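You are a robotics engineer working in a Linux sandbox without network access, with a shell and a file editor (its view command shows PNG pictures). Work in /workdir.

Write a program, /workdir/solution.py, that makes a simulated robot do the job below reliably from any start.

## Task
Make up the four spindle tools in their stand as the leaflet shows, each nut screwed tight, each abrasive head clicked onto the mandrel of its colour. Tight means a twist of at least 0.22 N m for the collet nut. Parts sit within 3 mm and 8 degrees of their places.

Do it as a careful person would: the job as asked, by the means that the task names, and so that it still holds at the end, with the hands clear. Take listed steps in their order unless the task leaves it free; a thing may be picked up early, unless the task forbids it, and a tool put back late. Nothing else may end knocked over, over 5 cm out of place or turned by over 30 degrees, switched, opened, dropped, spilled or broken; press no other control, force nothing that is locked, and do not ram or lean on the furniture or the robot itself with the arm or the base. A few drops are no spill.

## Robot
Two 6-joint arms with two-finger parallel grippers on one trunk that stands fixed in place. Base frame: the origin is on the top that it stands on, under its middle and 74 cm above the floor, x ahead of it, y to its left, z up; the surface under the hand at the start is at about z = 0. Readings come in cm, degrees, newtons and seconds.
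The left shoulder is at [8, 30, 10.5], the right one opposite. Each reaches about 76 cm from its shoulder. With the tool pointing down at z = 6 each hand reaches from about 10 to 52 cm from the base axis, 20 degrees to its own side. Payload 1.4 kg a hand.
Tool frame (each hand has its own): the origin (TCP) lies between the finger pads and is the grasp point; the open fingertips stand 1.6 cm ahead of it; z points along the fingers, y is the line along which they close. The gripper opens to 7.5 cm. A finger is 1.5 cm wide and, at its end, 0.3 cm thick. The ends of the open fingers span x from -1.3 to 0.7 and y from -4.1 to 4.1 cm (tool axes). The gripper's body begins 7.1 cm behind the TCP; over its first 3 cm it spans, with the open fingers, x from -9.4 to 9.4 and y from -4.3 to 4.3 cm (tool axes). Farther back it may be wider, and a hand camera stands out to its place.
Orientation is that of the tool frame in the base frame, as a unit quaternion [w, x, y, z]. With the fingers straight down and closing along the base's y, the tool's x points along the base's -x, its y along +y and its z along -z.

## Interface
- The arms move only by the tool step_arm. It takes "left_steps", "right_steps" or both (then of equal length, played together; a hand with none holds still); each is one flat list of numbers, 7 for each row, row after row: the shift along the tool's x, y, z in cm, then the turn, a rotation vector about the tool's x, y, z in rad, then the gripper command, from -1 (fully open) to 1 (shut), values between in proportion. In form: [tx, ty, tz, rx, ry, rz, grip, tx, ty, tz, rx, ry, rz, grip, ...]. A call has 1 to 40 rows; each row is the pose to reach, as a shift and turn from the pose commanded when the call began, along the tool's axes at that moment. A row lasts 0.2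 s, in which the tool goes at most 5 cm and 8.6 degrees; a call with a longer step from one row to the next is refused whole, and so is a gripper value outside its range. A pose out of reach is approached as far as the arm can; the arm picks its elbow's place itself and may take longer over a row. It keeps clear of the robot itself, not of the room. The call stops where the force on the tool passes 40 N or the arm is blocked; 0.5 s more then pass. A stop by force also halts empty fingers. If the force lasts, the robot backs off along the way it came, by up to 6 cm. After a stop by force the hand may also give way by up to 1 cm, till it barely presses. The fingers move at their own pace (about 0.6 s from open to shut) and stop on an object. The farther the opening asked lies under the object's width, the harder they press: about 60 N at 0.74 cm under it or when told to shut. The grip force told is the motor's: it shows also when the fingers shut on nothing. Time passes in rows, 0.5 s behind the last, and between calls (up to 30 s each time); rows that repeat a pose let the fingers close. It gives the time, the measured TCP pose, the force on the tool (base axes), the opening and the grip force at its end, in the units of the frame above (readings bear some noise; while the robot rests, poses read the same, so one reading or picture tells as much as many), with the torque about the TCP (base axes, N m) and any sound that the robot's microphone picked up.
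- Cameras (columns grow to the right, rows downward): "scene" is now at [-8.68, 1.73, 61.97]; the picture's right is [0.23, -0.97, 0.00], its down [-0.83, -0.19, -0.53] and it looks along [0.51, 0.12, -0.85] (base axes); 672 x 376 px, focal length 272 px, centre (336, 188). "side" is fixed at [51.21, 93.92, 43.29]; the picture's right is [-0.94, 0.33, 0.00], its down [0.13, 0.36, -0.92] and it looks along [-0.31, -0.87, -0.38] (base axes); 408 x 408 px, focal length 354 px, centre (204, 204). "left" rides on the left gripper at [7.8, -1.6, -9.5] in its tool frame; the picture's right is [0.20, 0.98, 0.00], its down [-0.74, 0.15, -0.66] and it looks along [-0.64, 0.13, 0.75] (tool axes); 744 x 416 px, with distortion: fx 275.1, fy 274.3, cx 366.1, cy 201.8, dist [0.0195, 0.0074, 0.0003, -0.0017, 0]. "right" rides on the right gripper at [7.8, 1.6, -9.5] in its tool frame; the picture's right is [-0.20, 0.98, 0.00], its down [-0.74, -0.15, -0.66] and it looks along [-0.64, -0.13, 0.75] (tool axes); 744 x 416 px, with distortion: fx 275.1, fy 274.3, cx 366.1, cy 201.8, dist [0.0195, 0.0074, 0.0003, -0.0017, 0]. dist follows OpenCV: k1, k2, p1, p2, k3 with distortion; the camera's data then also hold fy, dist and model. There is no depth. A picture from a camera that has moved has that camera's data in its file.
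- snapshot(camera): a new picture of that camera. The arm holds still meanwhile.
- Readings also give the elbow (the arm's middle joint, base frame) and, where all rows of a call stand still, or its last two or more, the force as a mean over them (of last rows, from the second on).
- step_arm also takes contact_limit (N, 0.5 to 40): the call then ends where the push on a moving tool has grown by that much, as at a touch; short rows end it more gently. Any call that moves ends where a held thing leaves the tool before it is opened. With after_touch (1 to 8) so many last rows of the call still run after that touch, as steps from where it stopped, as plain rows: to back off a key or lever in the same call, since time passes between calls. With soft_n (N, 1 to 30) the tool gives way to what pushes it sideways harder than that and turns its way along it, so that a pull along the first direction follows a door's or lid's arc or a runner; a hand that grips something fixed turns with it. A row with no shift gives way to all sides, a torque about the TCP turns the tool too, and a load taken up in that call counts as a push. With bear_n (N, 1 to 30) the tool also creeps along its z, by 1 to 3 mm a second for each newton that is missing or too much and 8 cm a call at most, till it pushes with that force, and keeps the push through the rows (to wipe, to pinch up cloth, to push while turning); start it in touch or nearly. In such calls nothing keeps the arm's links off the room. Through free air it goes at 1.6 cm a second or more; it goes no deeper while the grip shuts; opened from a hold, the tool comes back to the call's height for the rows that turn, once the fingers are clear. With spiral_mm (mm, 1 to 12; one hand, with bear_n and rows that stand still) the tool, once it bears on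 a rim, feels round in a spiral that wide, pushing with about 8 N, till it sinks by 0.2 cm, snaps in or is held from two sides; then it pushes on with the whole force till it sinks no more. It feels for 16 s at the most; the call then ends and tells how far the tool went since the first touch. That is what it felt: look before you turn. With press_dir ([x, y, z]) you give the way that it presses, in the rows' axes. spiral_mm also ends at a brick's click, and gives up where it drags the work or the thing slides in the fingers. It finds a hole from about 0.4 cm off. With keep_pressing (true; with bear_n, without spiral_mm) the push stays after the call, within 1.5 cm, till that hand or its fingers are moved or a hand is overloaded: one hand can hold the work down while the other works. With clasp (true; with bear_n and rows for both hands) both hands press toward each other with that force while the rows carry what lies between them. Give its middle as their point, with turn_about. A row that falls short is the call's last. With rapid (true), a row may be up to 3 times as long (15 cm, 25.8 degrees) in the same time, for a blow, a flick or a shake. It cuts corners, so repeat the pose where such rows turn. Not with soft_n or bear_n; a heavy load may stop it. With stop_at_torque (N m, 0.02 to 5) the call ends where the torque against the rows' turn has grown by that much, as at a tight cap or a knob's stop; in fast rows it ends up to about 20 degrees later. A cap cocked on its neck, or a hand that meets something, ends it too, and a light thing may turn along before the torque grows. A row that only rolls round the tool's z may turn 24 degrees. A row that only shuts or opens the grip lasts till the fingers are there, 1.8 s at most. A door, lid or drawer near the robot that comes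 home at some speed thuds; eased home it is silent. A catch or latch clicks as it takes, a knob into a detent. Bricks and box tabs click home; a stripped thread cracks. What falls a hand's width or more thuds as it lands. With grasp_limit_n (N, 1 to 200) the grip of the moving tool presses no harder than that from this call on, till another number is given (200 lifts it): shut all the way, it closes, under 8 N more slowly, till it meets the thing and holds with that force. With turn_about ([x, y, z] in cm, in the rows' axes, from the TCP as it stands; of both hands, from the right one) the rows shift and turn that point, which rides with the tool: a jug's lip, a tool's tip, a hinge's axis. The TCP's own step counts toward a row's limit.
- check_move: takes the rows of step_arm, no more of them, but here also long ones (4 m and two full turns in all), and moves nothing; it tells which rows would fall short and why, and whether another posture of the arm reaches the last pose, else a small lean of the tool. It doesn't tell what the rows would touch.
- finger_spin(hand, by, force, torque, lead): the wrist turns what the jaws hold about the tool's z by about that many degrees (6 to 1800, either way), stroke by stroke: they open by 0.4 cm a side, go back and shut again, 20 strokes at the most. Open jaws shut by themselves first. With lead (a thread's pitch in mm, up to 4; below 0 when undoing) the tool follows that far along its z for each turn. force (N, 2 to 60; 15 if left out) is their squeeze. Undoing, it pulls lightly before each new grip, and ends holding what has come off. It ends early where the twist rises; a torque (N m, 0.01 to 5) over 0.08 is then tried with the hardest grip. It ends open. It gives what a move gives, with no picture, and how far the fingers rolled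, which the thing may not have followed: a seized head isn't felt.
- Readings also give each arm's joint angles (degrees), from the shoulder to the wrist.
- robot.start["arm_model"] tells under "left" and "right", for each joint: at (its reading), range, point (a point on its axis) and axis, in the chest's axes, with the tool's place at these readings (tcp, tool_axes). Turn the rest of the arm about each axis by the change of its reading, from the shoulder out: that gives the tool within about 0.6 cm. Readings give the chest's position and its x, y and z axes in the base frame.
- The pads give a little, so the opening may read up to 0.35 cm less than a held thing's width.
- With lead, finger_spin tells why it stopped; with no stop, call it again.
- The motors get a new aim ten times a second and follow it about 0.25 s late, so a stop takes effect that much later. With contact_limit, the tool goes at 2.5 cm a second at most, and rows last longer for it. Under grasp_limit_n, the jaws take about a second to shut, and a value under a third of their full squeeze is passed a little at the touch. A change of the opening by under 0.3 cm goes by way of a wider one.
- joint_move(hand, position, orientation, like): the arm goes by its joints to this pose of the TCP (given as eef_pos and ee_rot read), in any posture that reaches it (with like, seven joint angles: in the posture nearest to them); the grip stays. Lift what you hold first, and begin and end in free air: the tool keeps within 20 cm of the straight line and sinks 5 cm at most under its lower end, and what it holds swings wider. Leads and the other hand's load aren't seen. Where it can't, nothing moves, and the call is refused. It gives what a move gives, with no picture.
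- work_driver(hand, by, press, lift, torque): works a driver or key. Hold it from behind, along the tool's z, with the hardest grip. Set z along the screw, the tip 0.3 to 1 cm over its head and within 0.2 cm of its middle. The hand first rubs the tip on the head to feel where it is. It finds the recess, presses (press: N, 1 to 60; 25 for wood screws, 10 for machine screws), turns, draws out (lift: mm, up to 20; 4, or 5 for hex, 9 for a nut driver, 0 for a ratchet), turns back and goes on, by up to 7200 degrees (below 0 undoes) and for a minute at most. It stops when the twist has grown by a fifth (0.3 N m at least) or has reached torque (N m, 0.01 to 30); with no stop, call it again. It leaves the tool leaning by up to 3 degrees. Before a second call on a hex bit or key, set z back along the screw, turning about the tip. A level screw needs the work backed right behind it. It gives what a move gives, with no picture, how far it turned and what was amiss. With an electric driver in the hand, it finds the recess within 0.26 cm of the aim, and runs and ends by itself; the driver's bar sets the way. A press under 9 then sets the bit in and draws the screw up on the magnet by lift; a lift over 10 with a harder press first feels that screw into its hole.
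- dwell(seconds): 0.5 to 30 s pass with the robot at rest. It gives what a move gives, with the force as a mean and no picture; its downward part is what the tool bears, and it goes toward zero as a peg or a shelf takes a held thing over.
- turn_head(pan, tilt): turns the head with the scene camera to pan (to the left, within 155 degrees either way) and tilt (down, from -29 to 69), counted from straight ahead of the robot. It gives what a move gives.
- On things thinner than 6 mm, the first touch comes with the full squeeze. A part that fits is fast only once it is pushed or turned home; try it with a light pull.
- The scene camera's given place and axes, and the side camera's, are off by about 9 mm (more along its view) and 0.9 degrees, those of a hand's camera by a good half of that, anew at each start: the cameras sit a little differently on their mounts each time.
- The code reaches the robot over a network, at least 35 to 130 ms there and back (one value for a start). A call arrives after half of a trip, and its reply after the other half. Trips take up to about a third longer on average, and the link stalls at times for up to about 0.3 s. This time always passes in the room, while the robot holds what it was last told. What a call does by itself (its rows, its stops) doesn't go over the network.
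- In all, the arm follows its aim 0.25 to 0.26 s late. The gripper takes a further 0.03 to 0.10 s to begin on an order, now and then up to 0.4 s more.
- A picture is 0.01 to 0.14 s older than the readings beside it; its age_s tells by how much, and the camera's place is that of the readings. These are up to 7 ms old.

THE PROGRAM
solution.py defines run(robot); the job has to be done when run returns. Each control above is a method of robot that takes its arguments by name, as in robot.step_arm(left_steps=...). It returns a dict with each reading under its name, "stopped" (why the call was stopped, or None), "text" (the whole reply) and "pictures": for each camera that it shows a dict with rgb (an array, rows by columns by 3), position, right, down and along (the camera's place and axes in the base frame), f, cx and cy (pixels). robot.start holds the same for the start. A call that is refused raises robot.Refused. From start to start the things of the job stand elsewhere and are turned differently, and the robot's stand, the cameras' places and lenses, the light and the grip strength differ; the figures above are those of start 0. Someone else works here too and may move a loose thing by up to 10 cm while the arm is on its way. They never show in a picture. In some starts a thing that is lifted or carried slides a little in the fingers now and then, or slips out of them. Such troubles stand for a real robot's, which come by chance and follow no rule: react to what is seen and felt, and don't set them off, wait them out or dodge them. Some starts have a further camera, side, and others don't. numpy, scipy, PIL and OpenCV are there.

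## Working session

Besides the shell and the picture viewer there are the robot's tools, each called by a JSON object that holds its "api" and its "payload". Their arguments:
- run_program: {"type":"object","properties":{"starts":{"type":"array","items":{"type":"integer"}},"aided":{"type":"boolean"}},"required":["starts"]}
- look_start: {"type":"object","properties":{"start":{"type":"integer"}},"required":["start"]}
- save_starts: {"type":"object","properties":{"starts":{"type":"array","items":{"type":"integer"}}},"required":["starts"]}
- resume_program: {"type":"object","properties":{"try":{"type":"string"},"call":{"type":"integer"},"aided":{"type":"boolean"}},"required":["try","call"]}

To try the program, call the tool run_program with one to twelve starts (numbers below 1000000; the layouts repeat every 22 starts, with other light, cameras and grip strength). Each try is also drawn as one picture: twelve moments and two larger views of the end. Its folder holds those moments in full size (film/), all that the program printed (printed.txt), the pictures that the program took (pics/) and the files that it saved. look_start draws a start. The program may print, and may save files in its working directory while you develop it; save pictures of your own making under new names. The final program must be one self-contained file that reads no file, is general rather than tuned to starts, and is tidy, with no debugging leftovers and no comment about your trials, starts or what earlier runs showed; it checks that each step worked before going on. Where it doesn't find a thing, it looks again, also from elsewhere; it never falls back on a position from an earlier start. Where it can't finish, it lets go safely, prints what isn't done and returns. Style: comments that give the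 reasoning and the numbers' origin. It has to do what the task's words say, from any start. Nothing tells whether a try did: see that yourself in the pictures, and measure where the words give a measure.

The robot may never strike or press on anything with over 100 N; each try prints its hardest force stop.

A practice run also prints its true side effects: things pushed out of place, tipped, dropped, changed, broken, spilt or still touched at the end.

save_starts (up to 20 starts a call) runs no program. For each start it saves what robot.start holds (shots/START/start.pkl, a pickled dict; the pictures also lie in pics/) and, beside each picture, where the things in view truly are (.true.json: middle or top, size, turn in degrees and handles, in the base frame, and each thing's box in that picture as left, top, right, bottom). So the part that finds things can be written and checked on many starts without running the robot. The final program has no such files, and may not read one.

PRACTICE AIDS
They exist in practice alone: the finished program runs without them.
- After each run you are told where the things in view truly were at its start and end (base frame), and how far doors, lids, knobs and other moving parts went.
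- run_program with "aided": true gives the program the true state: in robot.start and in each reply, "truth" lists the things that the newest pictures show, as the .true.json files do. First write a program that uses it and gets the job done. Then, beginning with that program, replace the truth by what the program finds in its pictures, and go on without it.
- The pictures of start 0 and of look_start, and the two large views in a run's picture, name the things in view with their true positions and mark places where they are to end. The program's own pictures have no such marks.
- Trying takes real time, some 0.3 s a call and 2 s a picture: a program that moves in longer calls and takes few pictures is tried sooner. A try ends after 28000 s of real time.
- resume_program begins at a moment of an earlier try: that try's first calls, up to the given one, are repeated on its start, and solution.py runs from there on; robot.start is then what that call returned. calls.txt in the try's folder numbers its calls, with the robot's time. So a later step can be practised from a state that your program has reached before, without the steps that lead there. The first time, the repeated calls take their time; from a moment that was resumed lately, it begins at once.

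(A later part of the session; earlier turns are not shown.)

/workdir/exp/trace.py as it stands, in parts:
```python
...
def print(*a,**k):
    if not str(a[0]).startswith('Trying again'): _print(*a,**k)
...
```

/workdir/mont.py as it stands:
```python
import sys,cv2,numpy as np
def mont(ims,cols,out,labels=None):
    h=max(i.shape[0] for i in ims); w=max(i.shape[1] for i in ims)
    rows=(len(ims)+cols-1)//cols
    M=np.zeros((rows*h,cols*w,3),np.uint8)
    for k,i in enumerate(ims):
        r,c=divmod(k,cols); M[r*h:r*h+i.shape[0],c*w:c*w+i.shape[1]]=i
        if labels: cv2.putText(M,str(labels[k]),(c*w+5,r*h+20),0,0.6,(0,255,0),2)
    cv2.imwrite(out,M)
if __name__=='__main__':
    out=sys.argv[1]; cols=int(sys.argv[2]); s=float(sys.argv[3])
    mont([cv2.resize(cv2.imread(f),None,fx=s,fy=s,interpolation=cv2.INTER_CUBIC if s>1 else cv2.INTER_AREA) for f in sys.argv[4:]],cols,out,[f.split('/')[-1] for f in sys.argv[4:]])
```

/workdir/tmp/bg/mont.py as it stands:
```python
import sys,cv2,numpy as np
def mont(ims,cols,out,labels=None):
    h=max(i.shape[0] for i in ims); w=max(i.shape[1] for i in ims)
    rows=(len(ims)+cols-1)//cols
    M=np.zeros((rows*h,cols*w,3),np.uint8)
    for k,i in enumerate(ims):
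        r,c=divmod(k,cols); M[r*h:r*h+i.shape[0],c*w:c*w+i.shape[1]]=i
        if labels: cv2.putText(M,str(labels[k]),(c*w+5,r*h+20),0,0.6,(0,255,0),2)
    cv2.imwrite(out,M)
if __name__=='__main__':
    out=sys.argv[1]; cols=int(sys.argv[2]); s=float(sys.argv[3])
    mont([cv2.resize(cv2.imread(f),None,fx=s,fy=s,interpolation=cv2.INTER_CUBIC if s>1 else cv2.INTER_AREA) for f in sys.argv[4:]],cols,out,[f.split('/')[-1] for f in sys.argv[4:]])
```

View /workdir/tmp/a.png

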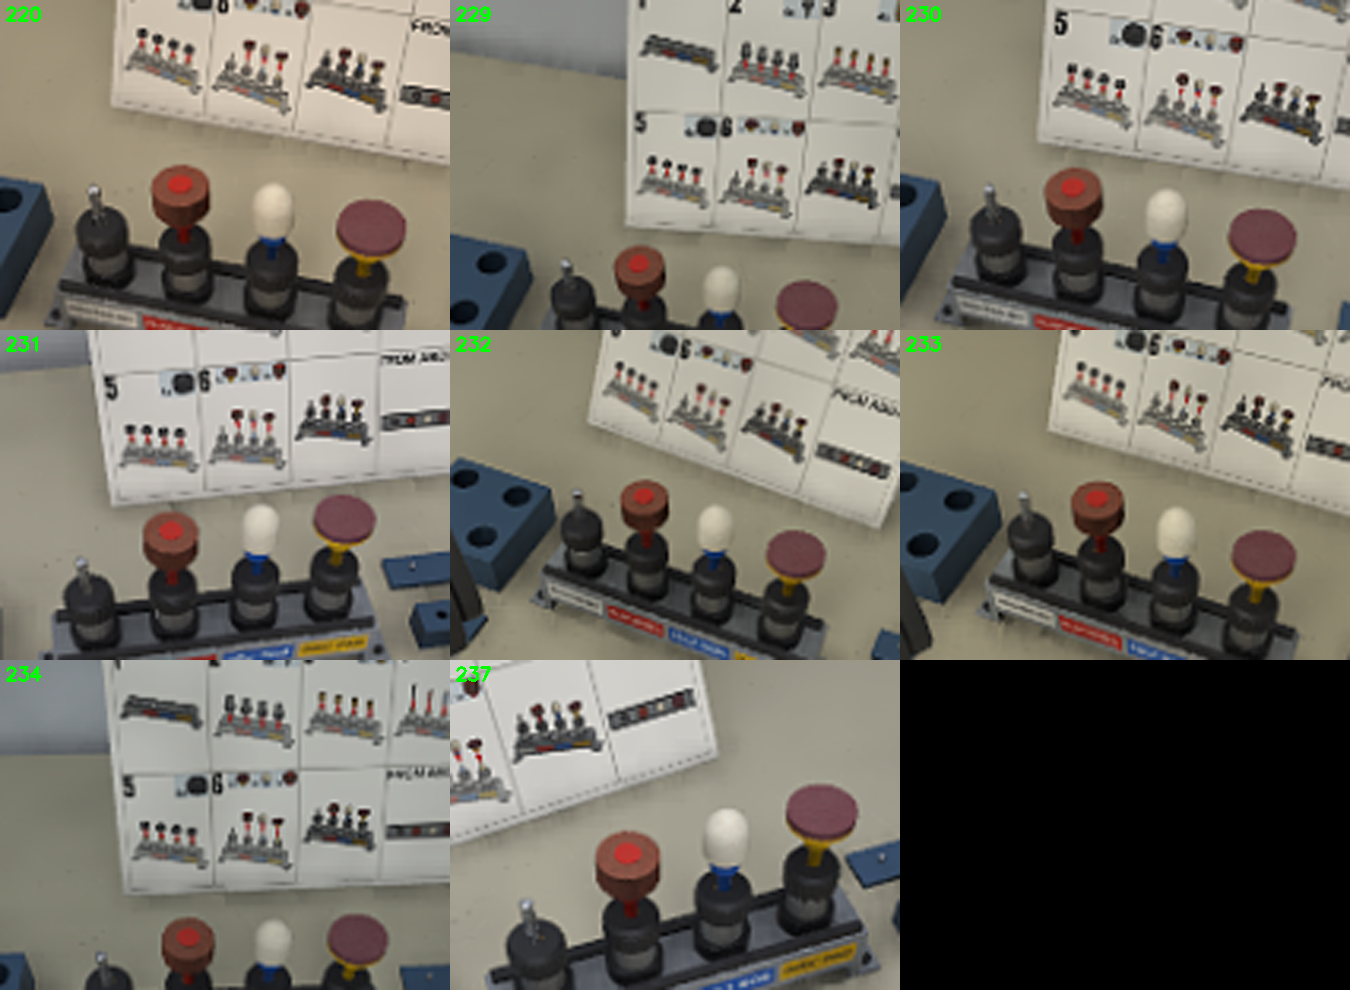

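{"api": "run_program", "payload": {"starts": [221,223,225,227,235,238,239,241]}}

```text
start 221: the program ran to its end; ended at 1488 s after 750 calls; force stops 0; side effects: none; picture: runs/037_start221/film.png
truly, at the start (base frame, cm): collet chuck middle [22.0, -21.7, 4.8], turned -40.0 degrees; spring collet middle [56.9, 1.0, 1.7], turned 47.0 degrees; router bit middle [32.5, -59.3, 4.9], turned -90.0 degrees; collet chuck middle [44.6, -19.7, 4.8], turned -56.0 degrees; spring collet middle [33.2, -8.7, 1.1], turned -61.0 degrees; red mandrel middle [32.5, -50.3, 4.6], turned -90.0 degrees; collet chuck middle [51.0, 3.7, 4.8], turned 70.0 degrees; spring collet middle [28.5, 14.5, 1.7], turned -48.0 degrees; blue mandrel middle [32.5, -63.8, 4.6], turned -90.0 degrees; collet chuck middle [37.5, 20.9, 4.8], turned 13.0 degrees; spring collet middle [17.1, -9.3, 1.7], turned 154.0 degrees; yellow mandrel middle [32.5, -54.8, 4.6], turned -90.0 degrees; collet nut middle [7.1, -58.1, 1.2], turned 55.0 degrees; collet nut middle [28.5, -72.1, 1.2], turned -135.0 degrees; flap wheel middle [41.3, -28.8, 1.9], turned -174.0 degrees; collet nut middle [15.1, -49.5, 1.2], turned -116.0 degrees
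truly, at the end (base frame, cm): collet chuck middle [33.0, -38.3, 6.2], turned -93.0 degrees; router bit middle [33.0, -16.7, 12.1], turned -1.0 degrees; collet chuck middle [33.0, -31.1, 6.2], turned -93.0 degrees; spring collet middle [33.0, -31.1, 10.5], turned -79.0 degrees; collet chuck middle [33.0, -23.9, 6.2], turned 87.0 degrees; spring collet middle [33.0, -16.7, 10.5], turned -87.0 degrees; collet chuck middle [33.0, -16.7, 6.2], turned -93.0 degrees; spring collet middle [33.0, -38.3, 10.5], turned 81.0 degrees; yellow mandrel middle [33.0, -38.3, 11.8], turned -73.0 degrees; collet nut middle [33.0, -31.1, 11.3], turned 140.0 degrees; collet nut middle [33.0, -38.3, 11.3], turned -89.0 degrees; flap wheel middle [32.9, -24.0, 16.7], turned -71.0 degrees; collet nut middle [33.0, -23.9, 11.3], turned -16.0 degrees; felt bob middle [33.0, -31.1, 17.3], turned -120.0 degrees; collet nut middle [33.0, -16.7, 11.3], turned -64.0 degrees; disc pad middle [33.1, -38.4, 16.3], turned -12.0 degrees

start 223: the program ran to its end; ended at 1667 s after 839 calls; force stops 0; side effects: none; picture: runs/037_start223/film.png
truly, at the start (base frame, cm): collet chuck middle [18.3, 35.9, 2.3], turned 89.0 degrees; spring collet middle [39.3, 27.4, 1.7], turned 107.0 degrees; router bit middle [32.5, -19.3, 4.9], turned -90.0 degrees; collet chuck middle [13.5, 42.1, 4.8], turned -66.0 degrees; spring collet middle [40.2, 52.0, 1.7], turned 134.0 degrees; red mandrel middle [32.5, -10.3, 4.6], turned -90.0 degrees; collet chuck middle [24.1, 22.5, 4.8], turned 7.0 degrees; spring collet middle [14.6, 52.1, 1.7], turned -147.0 degrees; blue mandrel middle [32.5, -23.8, 4.6], turned -90.0 degrees; collet chuck middle [42.7, 21.5, 4.8], turned 61.0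 degrees; spring collet middle [13.4, 7.2, 1.7], turned 147.0 degrees; yellow mandrel middle [32.5, -14.8, 4.6], turned -90.0 degrees; collet nut middle [54.8, -15.0, 1.2], turned -178.0 degrees; collet nut middle [43.6, -3.6, 1.2], turned 95.0 degrees; flap wheel middle [45.2, 13.4, 1.9], turned 72.0 degrees; collet nut middle [40.7, -36.9, 1.2], turned 9.0 degrees
truly, at the end (base frame, cm): collet chuck middle [33.0, 16.2, 6.2], turned -93.0 degrees; spring collet middle [33.0, 8.9, 10.5], turned 66.0 degrees; router bit middle [33.0, 23.3, 12.1], turned -43.0 degrees; collet chuck middle [33.0, 23.4, 6.2], turned -93.0 degrees; spring collet middle [33.0, 16.1, 10.5], turned 77.0 degrees; red mandrel middle [33.0, 16.2, 11.8], turned -63.0 degrees; collet chuck middle [33.0, 9.0, 6.2], turned -93.0 degrees; spring collet middle [33.0, 23.3, 10.5], turned 114.0 degrees; blue mandrel middle [33.1, 8.9, 11.8], turned -82.0 degrees; collet chuck middle [33.0, 1.6, 6.2], turned 87.0 degrees; yellow mandrel middle [33.0, 1.6, 11.8], turned -60.0 degrees; collet nut middle [33.0, 9.0, 11.3], turned 173.0 degrees; collet nut middle [33.0, 23.4, 11.3], turned 131.0 degrees; flap wheel middle [32.9, 16.2, 16.7], turned 113.0 degrees; collet nut middle [33.0, 1.6, 11.3], turned 106.0 degrees; felt bob middle [33.0, 8.8, 17.3], turned 79.0 degrees
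Trying again: the nut slipped out of the fingers.

start 225: the program ran to its end; ended at 1557 s after 767 calls; force stops 0; side effects: none; picture: runs/037_start225/film.png
truly, at the start (base frame, cm): collet chuck middle [49.2, -10.0, 4.8], turned 168.0 degrees; spring collet middle [50.8, 19.7, 1.7], turned -100.0 degrees; router bit middle [32.5, -49.3, 4.9], turned -90.0 degrees; collet chuck middle [20.8, -13.6, 4.8], turned -139.0 degrees; spring collet middle [39.6, -1.2, 1.7], turned 167.0 degrees; red mandrel middle [32.5, -40.3, 4.6], turned -90.0 degrees; collet chuck middle [30.3, 27.9, 1.9], turned 173.0 degrees; spring collet middle [12.8, 1.3, 1.7], turned 107.0 degrees; blue mandrel middle [32.5, -53.8, 4.6], turned -90.0 degrees; collet chuck middle [39.8, -10.7, 4.8], turned 90.0 degrees; spring collet middle [24.2, 16.0, 2.5], turned -28.0 degrees; yellow mandrel middle [32.5, -44.8, 4.6], turned -90.0 degrees; collet nut middle [21.3, -5.3, 1.2], turned 174.0 degrees; collet nut middle [7.0, -53.0, 1.2], turned -142.0 degrees; flap wheel middle [39.2, -17.5, 1.9], turned -69.0 degrees; collet nut middle [51.7, -49.0, 1.2], turned 32.0 degrees
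truly, at the end (base frame, cm): collet chuck middle [33.0, -13.8, 6.2], turned 87.0 degrees; spring collet middle [33.0, -6.7, 10.5], turned 160.0 degrees; router bit middle [33.0, -6.7, 12.1], turned -13.0 degrees; collet chuck middle [33.0, -28.2, 6.2], turned 87.0 degrees; spring collet middle [33.0, -28.2, 10.5], turned -165.0 degrees; red mandrel middle [33.0, -13.9, 11.8], turned -41.0 degrees; collet chuck middle [33.0, -6.7, 6.2], turned 87.0 degrees; spring collet middle [33.0, -21.0, 10.5], turned 32.0 degrees; blue mandrel middle [33.0, -21.0, 11.8], turned -32.0 degrees; collet chuck middle [33.0, -21.0, 6.2], turned 87.0 degrees; spring collet middle [33.0, -13.8, 10.5], turned -77.0 degrees; yellow mandrel middle [32.9, -28.2, 11.8], turned -60.0 degrees; collet nut middle [33.0, -6.7, 11.3], turned 118.0 degrees; collet nut middle [33.0, -28.2, 11.3], turned -14.0 degrees; flap wheel middle [33.0, -13.9, 16.6], turned -48.0 degrees; collet nut middle [33.0, -21.0, 11.3], turned 59.0 degrees
Trying again: the collet is not where it was.
Trying again: the collet is not where it was.
Trying again: there is no sure way to the collet.
Trying again: the collet is not where it was.

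start 227: the program ran to its end; ended at 1946 s after 949 calls; force stops 0; side effects: none; picture: runs/037_start227/film.png
truly, at the start (base frame, cm): collet chuck middle [38.5, 24.2, 2.2], turned -171.0 degrees; spring collet middle [58.5, -2.6, 1.7], turned 83.0 degrees; router bit middle [32.5, -49.3, 4.9], turned -90.0 degrees; collet chuck middle [43.2, -4.5, 4.8], turned 19.0 degrees; spring collet middle [39.0, 34.2, 1.1], turned -148.0 degrees; red mandrel middle [32.5, -40.3, 4.6], turned -90.0 degrees; collet chuck middle [6.2, 13.1, 4.8], turned 40.0 degrees; spring collet middle [13.1, 10.7, 1.7], turned -88.0 degrees; blue mandrel middle [32.5, -53.8, 4.6], turned -90.0 degrees; collet chuck middle [25.2, -2.2, 4.8], turned 27.0 degrees; spring collet middle [50.3, 10.2, 1.7], turned 145.0 degrees; yellow mandrel middle [32.5, -44.8, 4.6], turned -90.0 degrees; collet nut middle [15.5, -7.7, 1.2], turned -134.0 degrees; collet nut middle [55.3, -55.4, 1.2], turned -172.0 degrees; flap wheel middle [14.7, -38.3, 1.9], turned -130.0 degrees; collet nut middle [45.9, -23.9, 1.2], turned -70.0 degrees
truly, at the end (base frame, cm): collet chuck middle [33.0, -6.6, 6.2], turned 87.0 degrees; spring collet middle [33.0, -28.3, 10.5], turned 75.0 degrees; router bit middle [33.0, -6.6, 12.1], turned -17.0 degrees; collet chuck middle [33.0, -28.3, 6.2], turned -93.0 degrees; spring collet middle [33.0, -6.6, 10.5], turned -17.0 degrees; red mandrel middle [33.1, -13.9, 11.8], turned -42.0 degrees; collet chuck middle [33.0, -13.8, 6.2], turned -93.0 degrees; spring collet middle [33.1, -13.8, 10.5], turned -144.0 degrees; blue mandrel middle [33.0, -21.1, 11.8], turned -35.0 degrees; collet chuck middle [33.0, -21.1, 6.2], turned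 -93.0 degrees; spring collet middle [33.0, -21.1, 10.5], turned 117.0 degrees; yellow mandrel middle [33.0, -28.3, 11.8], turned -61.0 degrees; collet nut middle [33.0, -6.6, 11.3], turned 118.0 degrees; collet nut middle [33.0, -28.3, 11.3], turned -151.0 degrees; flap wheel middle [33.0, -13.9, 16.7], turned -4.0 degrees; collet nut middle [33.0, -21.1, 11.3], turned -58.0 degrees
Trying again: the collet slipped out of the fingers.
Trying again: the collet would not go in.
Trying again: the collet slipped out of the fingers.
Trying again: the flap wheel slipped out of the fingers.

start 235: the program ran to its end; ended at 1507 s after 740 calls; force stops 0; side effects: none; picture: runs/037_start235/film.png
truly, at the start (base frame, cm): collet chuck middle [44.0, 15.7, 4.8], turned 72.0 degrees; spring collet middle [48.4, 29.8, 1.7], turned 109.0 degrees; router bit middle [27.5, -29.3, 4.9], turned -90.0 degrees; collet chuck middle [10.8, 5.2, 4.8], turned -70.0 degrees; spring collet middle [26.4, 43.2, 1.7], turned 126.0 degrees; red mandrel middle [27.5, -20.3, 4.6], turned -90.0 degrees; collet chuck middle [16.1, 34.0, 4.8], turned -75.0 degrees; blue mandrel middle [27.5, -33.8, 4.6], turned -90.0 degrees; collet chuck middle [19.6, 23.2, 5.6], turned -176.0 degrees; spring collet middle [28.4, 19.5, 2.1], turned 3.0 degrees; yellow mandrel middle [27.5, -24.8, 4.6], turned -90.0 degrees; collet nut middle [39.7, -11.5, 1.2], turned 166.0 degrees; collet nut middle [5.2, -11.4, 1.2], turned 31.0 degrees; flap wheel middle [45.0, -25.0, 1.9], turned 70.0 degrees; collet nut middle [25.9, -50.2, 1.2], turned 81.0 degrees; felt bob middle [43.9, -37.1, 2.5], turned -61.0 degrees
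truly, at the end (base frame, cm): collet chuck middle [28.0, -1.1, 6.2], turned 88.0 degrees; spring collet middle [28.0, -1.1, 10.5], turned 55.0 degrees; router bit middle [28.0, 13.2, 12.1], turned 13.0 degrees; collet chuck middle [28.0, -8.3, 6.2], turned -93.0 degrees; spring collet middle [28.0, 6.1, 10.5], turned 43.0 degrees; red mandrel middle [28.1, 6.1, 11.8], turned -56.0 degrees; collet chuck middle [28.0, 13.3, 6.2], turned -93.0 degrees; blue mandrel middle [28.0, -1.1, 11.8], turned -17.0 degrees; collet chuck middle [28.0, 6.1, 6.2], turned 87.0 degrees; spring collet middle [28.0, -8.3, 10.5], turned 27.0 degrees; yellow mandrel middle [28.0, -8.3, 11.8], turned -67.0 degrees; collet nut middle [28.0, -1.1, 11.3], turned -134.0 degrees; collet nut middle [28.0, 6.1, 11.3], turned 61.0 degrees; flap wheel middle [28.0, 6.0, 16.7], turned 125.0 degrees; collet nut middle [28.0, -8.3, 11.3], turned -175.0 degrees; felt bob middle [27.9, -1.2, 17.3], turned 0.0 degrees
Trying again: the left arm would have met the robot.

start 238: the program ran to its end; ended at 1657 s after 865 calls; force stops 0; side effects: none; picture: runs/037_start238/film.png
truly, at the start (base frame, cm): collet chuck middle [38.3, 67.3, 4.8], turned -108.0 degrees; spring collet middle [48.7, 41.9, 1.7], turned 102.0 degrees; router bit middle [32.5, -9.3, 4.9], turned -90.0 degrees; collet chuck middle [27.0, 36.9, 4.8], turned 31.0 degrees; spring collet middle [41.2, 18.1, 1.7], turned 155.0 degrees; red mandrel middle [32.5, -0.3, 4.6], turned -90.0 degrees; collet chuck middle [13.4, 55.7, 4.8], turned 40.0 degrees; spring collet middle [45.8, 29.8, 1.7], turned -10.0 degrees; blue mandrel middle [32.5, -13.8, 4.6], turned -90.0 degrees; collet chuck middle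 [51.5, 56.2, 4.8], turned 46.0 degrees; spring collet middle [19.1, 20.9, 1.7], turned 168.0 degrees; yellow mandrel middle [32.5, -4.8, 4.6], turned -90.0 degrees; collet nut middle [51.3, 20.5, 1.2], turned 52.0 degrees; collet nut middle [48.7, -3.7, 1.2], turned 6.0 degrees; flap wheel middle [42.4, -12.0, 2.7], turned 176.0 degrees; collet nut middle [19.8, 29.7, 1.2], turned -82.0 degrees
truly, at the end (base frame, cm): collet chuck middle [33.0, 33.4, 6.2], turned -93.0 degrees; spring collet middle [33.0, 33.4, 10.5], turned 78.0 degrees; router bit middle [33.1, 33.3, 12.1], turned -32.0 degrees; collet chuck middle [33.0, 11.7, 6.2], turned -93.0 degrees; spring collet middle [33.0, 11.6, 10.5], turned 113.0 degrees; red mandrel middle [33.1, 26.1, 11.8], turned -52.0 degrees; collet chuck middle [33.0, 18.9, 6.2], turned -93.0 degrees; spring collet middle [33.0, 26.1, 10.5], turned -62.0 degrees; blue mandrel middle [33.0, 19.0, 11.8], turned -54.0 degrees; collet chuck middle [33.0, 26.1, 6.2], turned 87.0 degrees; spring collet middle [33.0, 19.0, 10.5], turned -140.0 degrees; yellow mandrel middle [33.0, 11.6, 11.8], turned -81.0 degrees; collet nut middle [33.0, 26.1, 11.3], turned 10.0 degrees; collet nut middle [33.0, 18.9, 11.3], turned -3.0 degrees; flap wheel middle [33.0, 26.1, 16.7], turned -137.0 degrees; collet nut middle [33.0, 33.4, 11.3], turned -168.0 degrees
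Trying again: no felt bob was found within reach.

start 239: the program ran to its end; ended at 1495 s after 776 calls; force stops 0; side effects: none; picture: runs/037_start239/film.png
truly, at the start (base frame, cm): collet chuck middle [25.9, -12.2, 2.3], turned 140.0 degrees; spring collet middle [11.5, -10.1, 1.7], turned 119.0 degrees; router bit middle [32.5, -59.3, 4.9], turned -90.0 degrees; collet chuck middle [48.9, -24.7, 4.8], turned 51.0 degrees; spring collet middle [20.0, -20.1, 1.7], turned -100.0 degrees; red mandrel middle [32.5, -50.3, 4.6], turned -90.0 degrees; collet chuck middle [48.4, 4.2, 4.8], turned 31.0 degrees; spring collet middle [43.6, 11.2, 1.7], turned 36.0 degrees; blue mandrel middle [32.5, -63.8, 4.6], turned -90.0 degrees; collet chuck middle [24.2, -29.2, 4.8], turned 61.0 degrees; spring collet middle [50.8, -18.2, 1.7], turned -24.0 degrees; yellow mandrel middle [32.5, -54.8, 4.6], turned -90.0 degrees; collet nut middle [10.3, -55.2, 1.2], turned -40.0 degrees; collet nut middle [17.3, -32.1, 1.2], turned 80.0 degrees; flap wheel middle [49.2, -35.8, 1.9], turned 21.0 degrees; felt bob middle [19.0, -47.9, 2.5], turned -19.0 degrees
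truly, at the end (base frame, cm): collet chuck middle [33.0, -23.8, 6.2], turned -93.0 degrees; spring collet middle [33.0, -23.8, 10.5], turned 11.0 degrees; router bit middle [33.0, -16.6, 12.1], turned -26.0 degrees; collet chuck middle [33.0, -31.0, 6.2], turned 87.0 degrees; spring collet middle [33.0, -38.2, 10.5], turned -129.0 degrees; red mandrel middle [33.0, -23.8, 11.8], turned -50.0 degrees; collet chuck middle [33.0, -16.6, 6.2], turned 87.0 degrees; spring collet middle [33.0, -16.6, 10.5], turned 9.0 degrees; blue mandrel middle [33.0, -31.1, 11.8], turned -51.0 degrees; collet chuck middle [33.0, -38.3, 6.2], turned 87.0 degrees; spring collet middle [33.0, -31.0, 10.5], turned -45.0 degrees; yellow mandrel middle [33.0, -38.2, 11.8], turned -83.0 degrees; collet nut middle [33.0, -31.0, 11.3], turned -5.0 degrees; collet nut middle [33.0, -16.6, 11.3], turned -68.0 degrees; flap wheel middle [32.9, -23.8, 16.7], turned 51.0 degrees; collet nut middle [33.0, -23.8, 11.3], turned 88.0 degrees

start 241: the program ran to its end; ended at 1476 s after 742 calls; force stops 0; side effects: none; picture: runs/037_start241/film.png
truly, at the start (base frame, cm): collet chuck middle [38.4, 34.5, 4.8], turned -6.0 degrees; spring collet middle [17.2, 20.6, 1.7], turned -174.0 degrees; router bit middle [32.5, -39.3, 4.9], turned -90.0 degrees; collet chuck middle [40.7, 0.7, 4.8], turned -135.0 degrees; spring collet middle [24.9, -17.3, 1.7], turned 170.0 degrees; red mandrel middle [32.5, -30.3, 4.6], turned -90.0 degrees; collet chuck middle [44.5, 9.4, 4.8], turned 63.0 degrees; spring collet middle [55.6, 18.4, 1.7], turned 133.0 degrees; blue mandrel middle [32.5, -43.8, 4.6], turned -90.0 degrees; collet chuck middle [38.7, -9.8, 4.8], turned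 172.0 degrees; spring collet middle [22.3, -11.1, 1.7], turned -117.0 degrees; yellow mandrel middle [32.5, -34.8, 4.6], turned -90.0 degrees; collet nut middle [6.2, -49.6, 1.2], turned -47.0 degrees; collet nut middle [45.9, -52.7, 1.2], turned 149.0 degrees; flap wheel middle [39.8, -28.2, 2.7], turned 114.0 degrees; collet nut middle [19.5, -49.0, 1.2], turned -52.0 degrees
truly, at the end (base frame, cm): collet chuck middle [33.0, 3.4, 6.2], turned -93.0 degrees; router bit middle [33.0, 3.3, 12.1], turned -32.0 degrees; collet chuck middle [33.0, -11.0, 6.2], turned -93.0 degrees; spring collet middle [33.0, -18.2, 10.5], turned 111.0 degrees; red mandrel middle [33.0, -3.9, 11.8], turned -51.0 degrees; collet chuck middle [33.0, -3.9, 6.2], turned 88.0 degrees; spring collet middle [33.0, -3.9, 10.5], turned 118.0 degrees; blue mandrel middle [33.1, -11.0, 11.8], turned -33.0 degrees; collet chuck middle [33.0, -18.2, 6.2], turned 87.0 degrees; spring collet middle [33.0, -11.0, 10.5], turned -117.0 degrees; yellow mandrel middle [33.0, -18.2, 11.8], turned -60.0 degrees; collet nut middle [33.0, -11.0, 11.3], turned 117.0 degrees; collet nut middle [33.0, -18.2, 11.3], turned -169.0 degrees; flap wheel middle [33.0, -3.9, 16.7], turned 162.0 degrees; collet nut middle [33.0, -3.9, 11.3], turned 65.0 degrees; felt bob middle [33.0, -11.1, 17.3], turned -63.0 degrees
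```

```bash
cd /workdir && cat > ends.py <<'EOF'
"""ends.py RUN...: zoomed end views of the stand -> tmp/a.png"""
import sys,glob,cv2,numpy as np
from mont import mont
ims,names=[],[]
for d in sorted(d for r in sys.argv[1:] for d in glob.glob(f'/workdir/runs/{r}*') if not d.endswith('.png')):
    I=cv2.imread(sorted(glob.glob(d+'/film/*.png'))[-1]).astype(int); b,g,r=np.moveaxis(I,-1,0)
    m=((r>120)&(g<75)&(b<75)&(r>2*g)); m[:130]=m[260:]=m[:,:260]=m[:,380:]=False
    cy,cx=(int(np.median(v)) for v in np.nonzero(m)); cx=320; cy=int(np.clip(cy,165,225))
    ims.append(cv2.resize(I[cy-45:cy+50,cx-70:cx+70].astype(np.uint8),(420,285),interpolation=cv2.INTER_CUBIC)); names.append(d.split('start')[1])
mont(ims,4,'/workdir/tmp/a.png',names)
EOF
python ends.py 037_start 036_start229 036_start234; md5sum solution.py runs/03[67]_*/solution.py | cut -c1-32 | sort | uniq -c; grep -l 'Not done\|not parked\|Leaving' runs/03[67]_*/printed.txt; cat runs/03[67]_*/printed.txt | sort | uniq -c | sort -rn
```

```text
     17 a9d85e3728318a447492c05afa4635c5
      6 Trying again: the collet is not where it was.
      4 Trying again: the left arm would have met the robot.
      3 Trying again: the nut slipped out of the fingers.
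      3 Trying again: the collet slipped out of the fingers.
      2 Trying again: the fingers did not shut on the collet.
      1 Trying again: there is no sure way to the collet.
      1 Trying again: the nut is not where it was.
      1 Trying again: the left arm cannot reach.
      1 Trying again: the flap wheel slipped out of the fingers.
      1 Trying again: the disc pad would not go in.
      1 Trying again: the disc pad has swung too far in the fingers.
      1 Trying again: the collet would not go in.
      1 Trying again: the blue mandrel would not go in.
      1 Trying again: the blue mandrel is not where it was.
      1 Trying again: no free path for the left arm.
      1 Trying again: no felt bob was found within reach.
```

View /workdir/tmp/a.png

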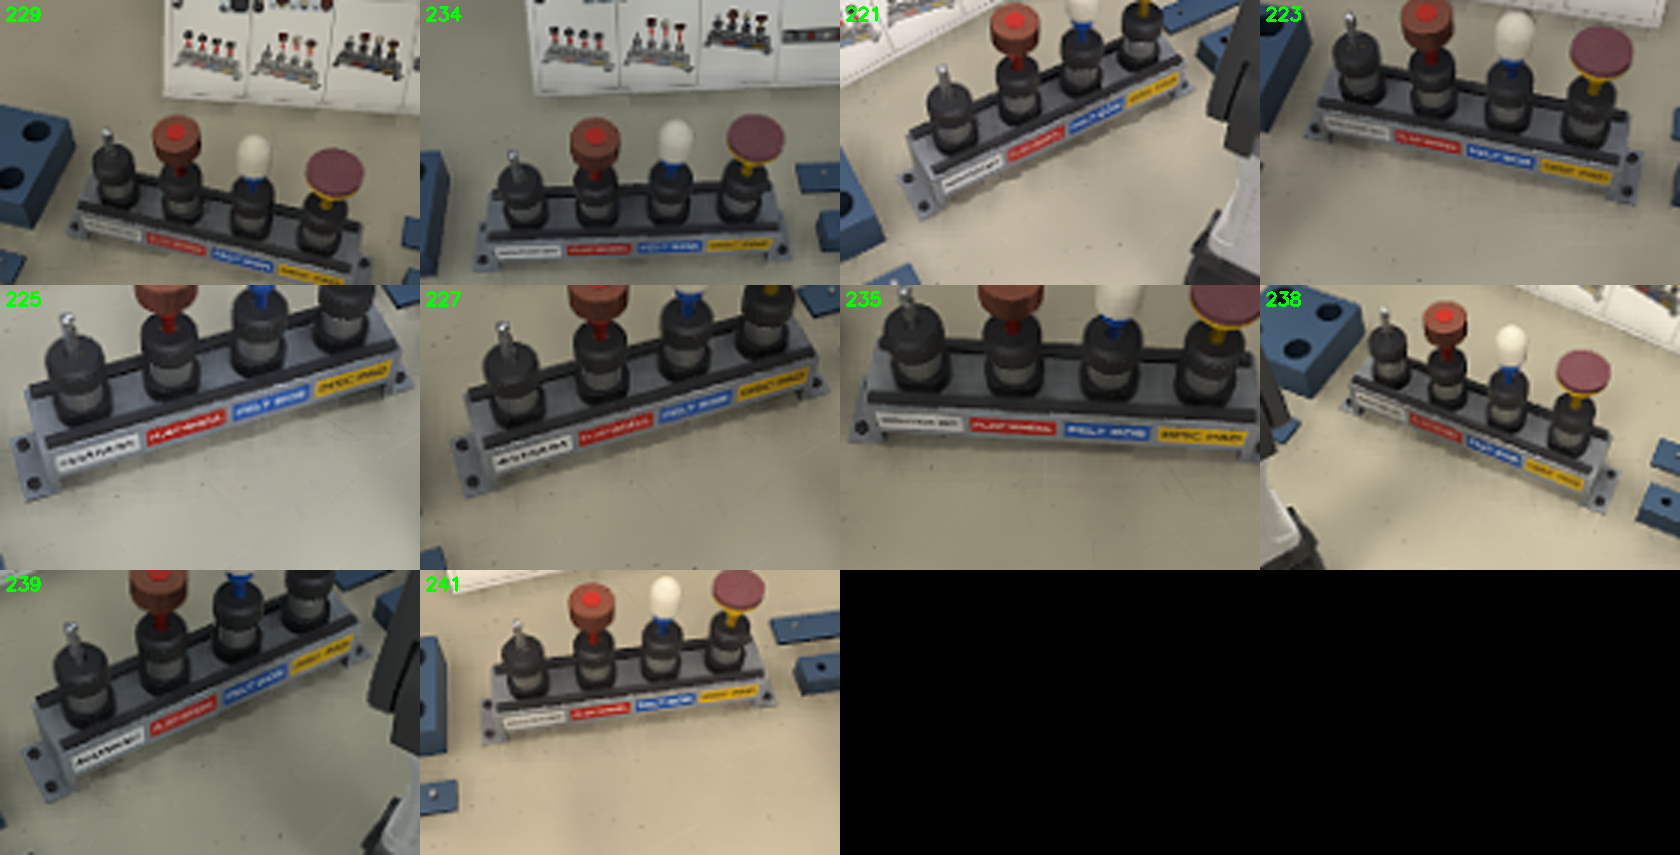

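```bash
cd /workdir && python - <<'EOF'
import glob,cv2
from mont import mont
S=['221','225','227','235','239','241']
mont([cv2.resize(cv2.imread(sorted(glob.glob(f'runs/037_start{s}/film/*.png'))[-1])[120:240,240:400],(480,360),interpolation=cv2.INTER_CUBIC) for s in S],3,'tmp/a.png',S)
EOF
```

```text
(no output)
```

View /workdir/tmp/a.png

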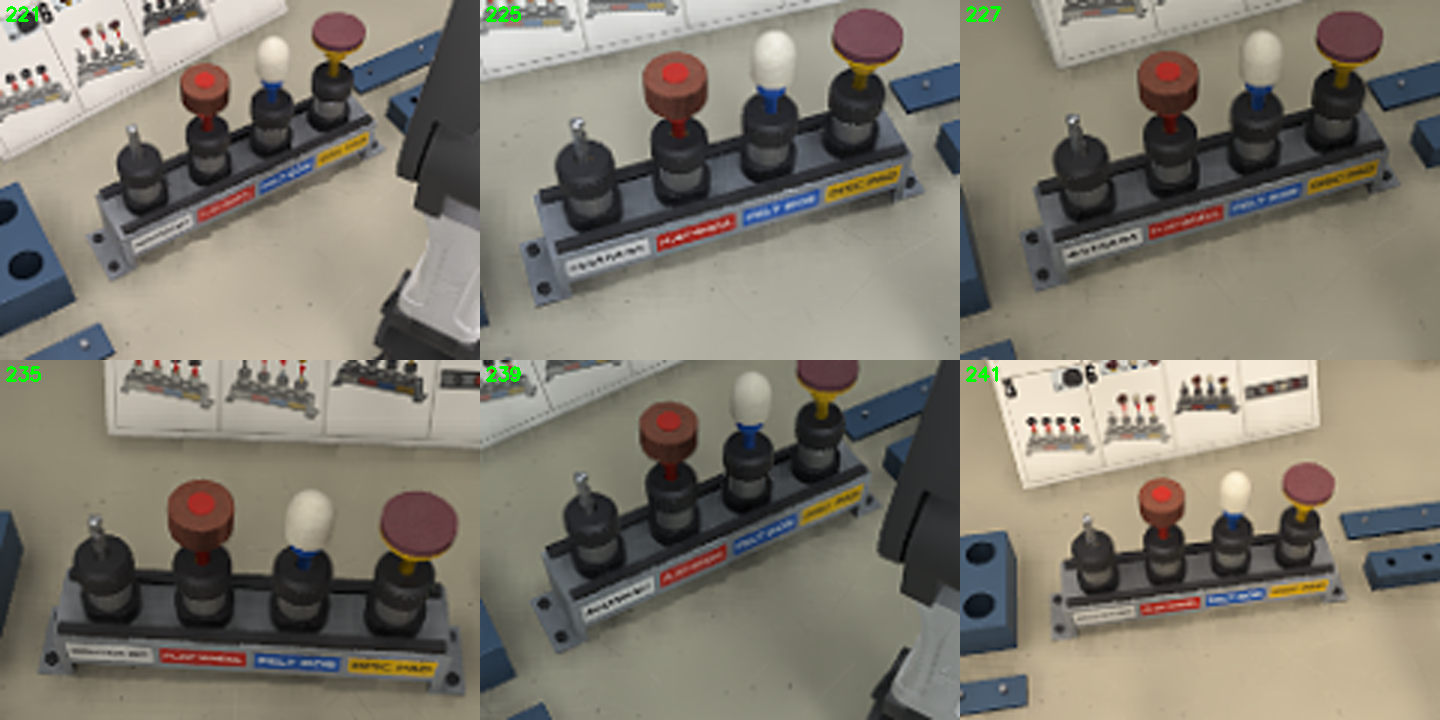

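```bash
cd /workdir && python - <<'EOF'
import pickle,re,numpy as np
rises=[];finals=[]
for s in (67,68,69,70,71,72,74,81):
    cur=[]
    for l in open(f'runs/033_start{s}/log.txt'):
        m=re.search(r'twist (True|False).*T\[(.*?)\]',l)
        if m: cur.append((m[1]=='True',float(m[2].split(',')[2])))
        if ' TIGHT ' in l:
            first=next(k for k,(st,_) in enumerate(cur) if st)
            free=[t for st,t in cur[:first]]
            finals.append(cur[-1][1]); rises.append(cur[-1][1]-max(free)); cur=[]
print(len(rises),'nuts; final reading min %.2f max %.2f; rise over the highest free-running reading min %.2f'%(min(finals),max(finals),min(rises)))
EOF
diff <(sed -n '/def screw/,/def homes/p' tmp/src_033/j_job.py) <(sed -n '/def screw/,/def homes/p' solution.py) && echo "screw code identical"; cmp solution.py runs/037_start241/solution.py && echo "solution.py = the file that was run"; for d in runs/03[67]_*; do n=$(grep -c 'slipped' $d/printed.txt); t=$(grep -c . $d/printed.txt); echo -n "${d##*start}:$n/$t "; done; echo
```

```text
32 nuts; final reading min 0.55 max 0.73; rise over the highest free-running reading min 0.42
screw code identical
solution.py = the file that was run
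220:0/4 229:1/4 230:0/3 231:2/2 232:0/0 233:0/0 234:0/2 237:0/3 221:0/0 223:1/1 225:0/4 227:3/4 235:0/1 238:0/1 239:0/0 241:0/0 
```

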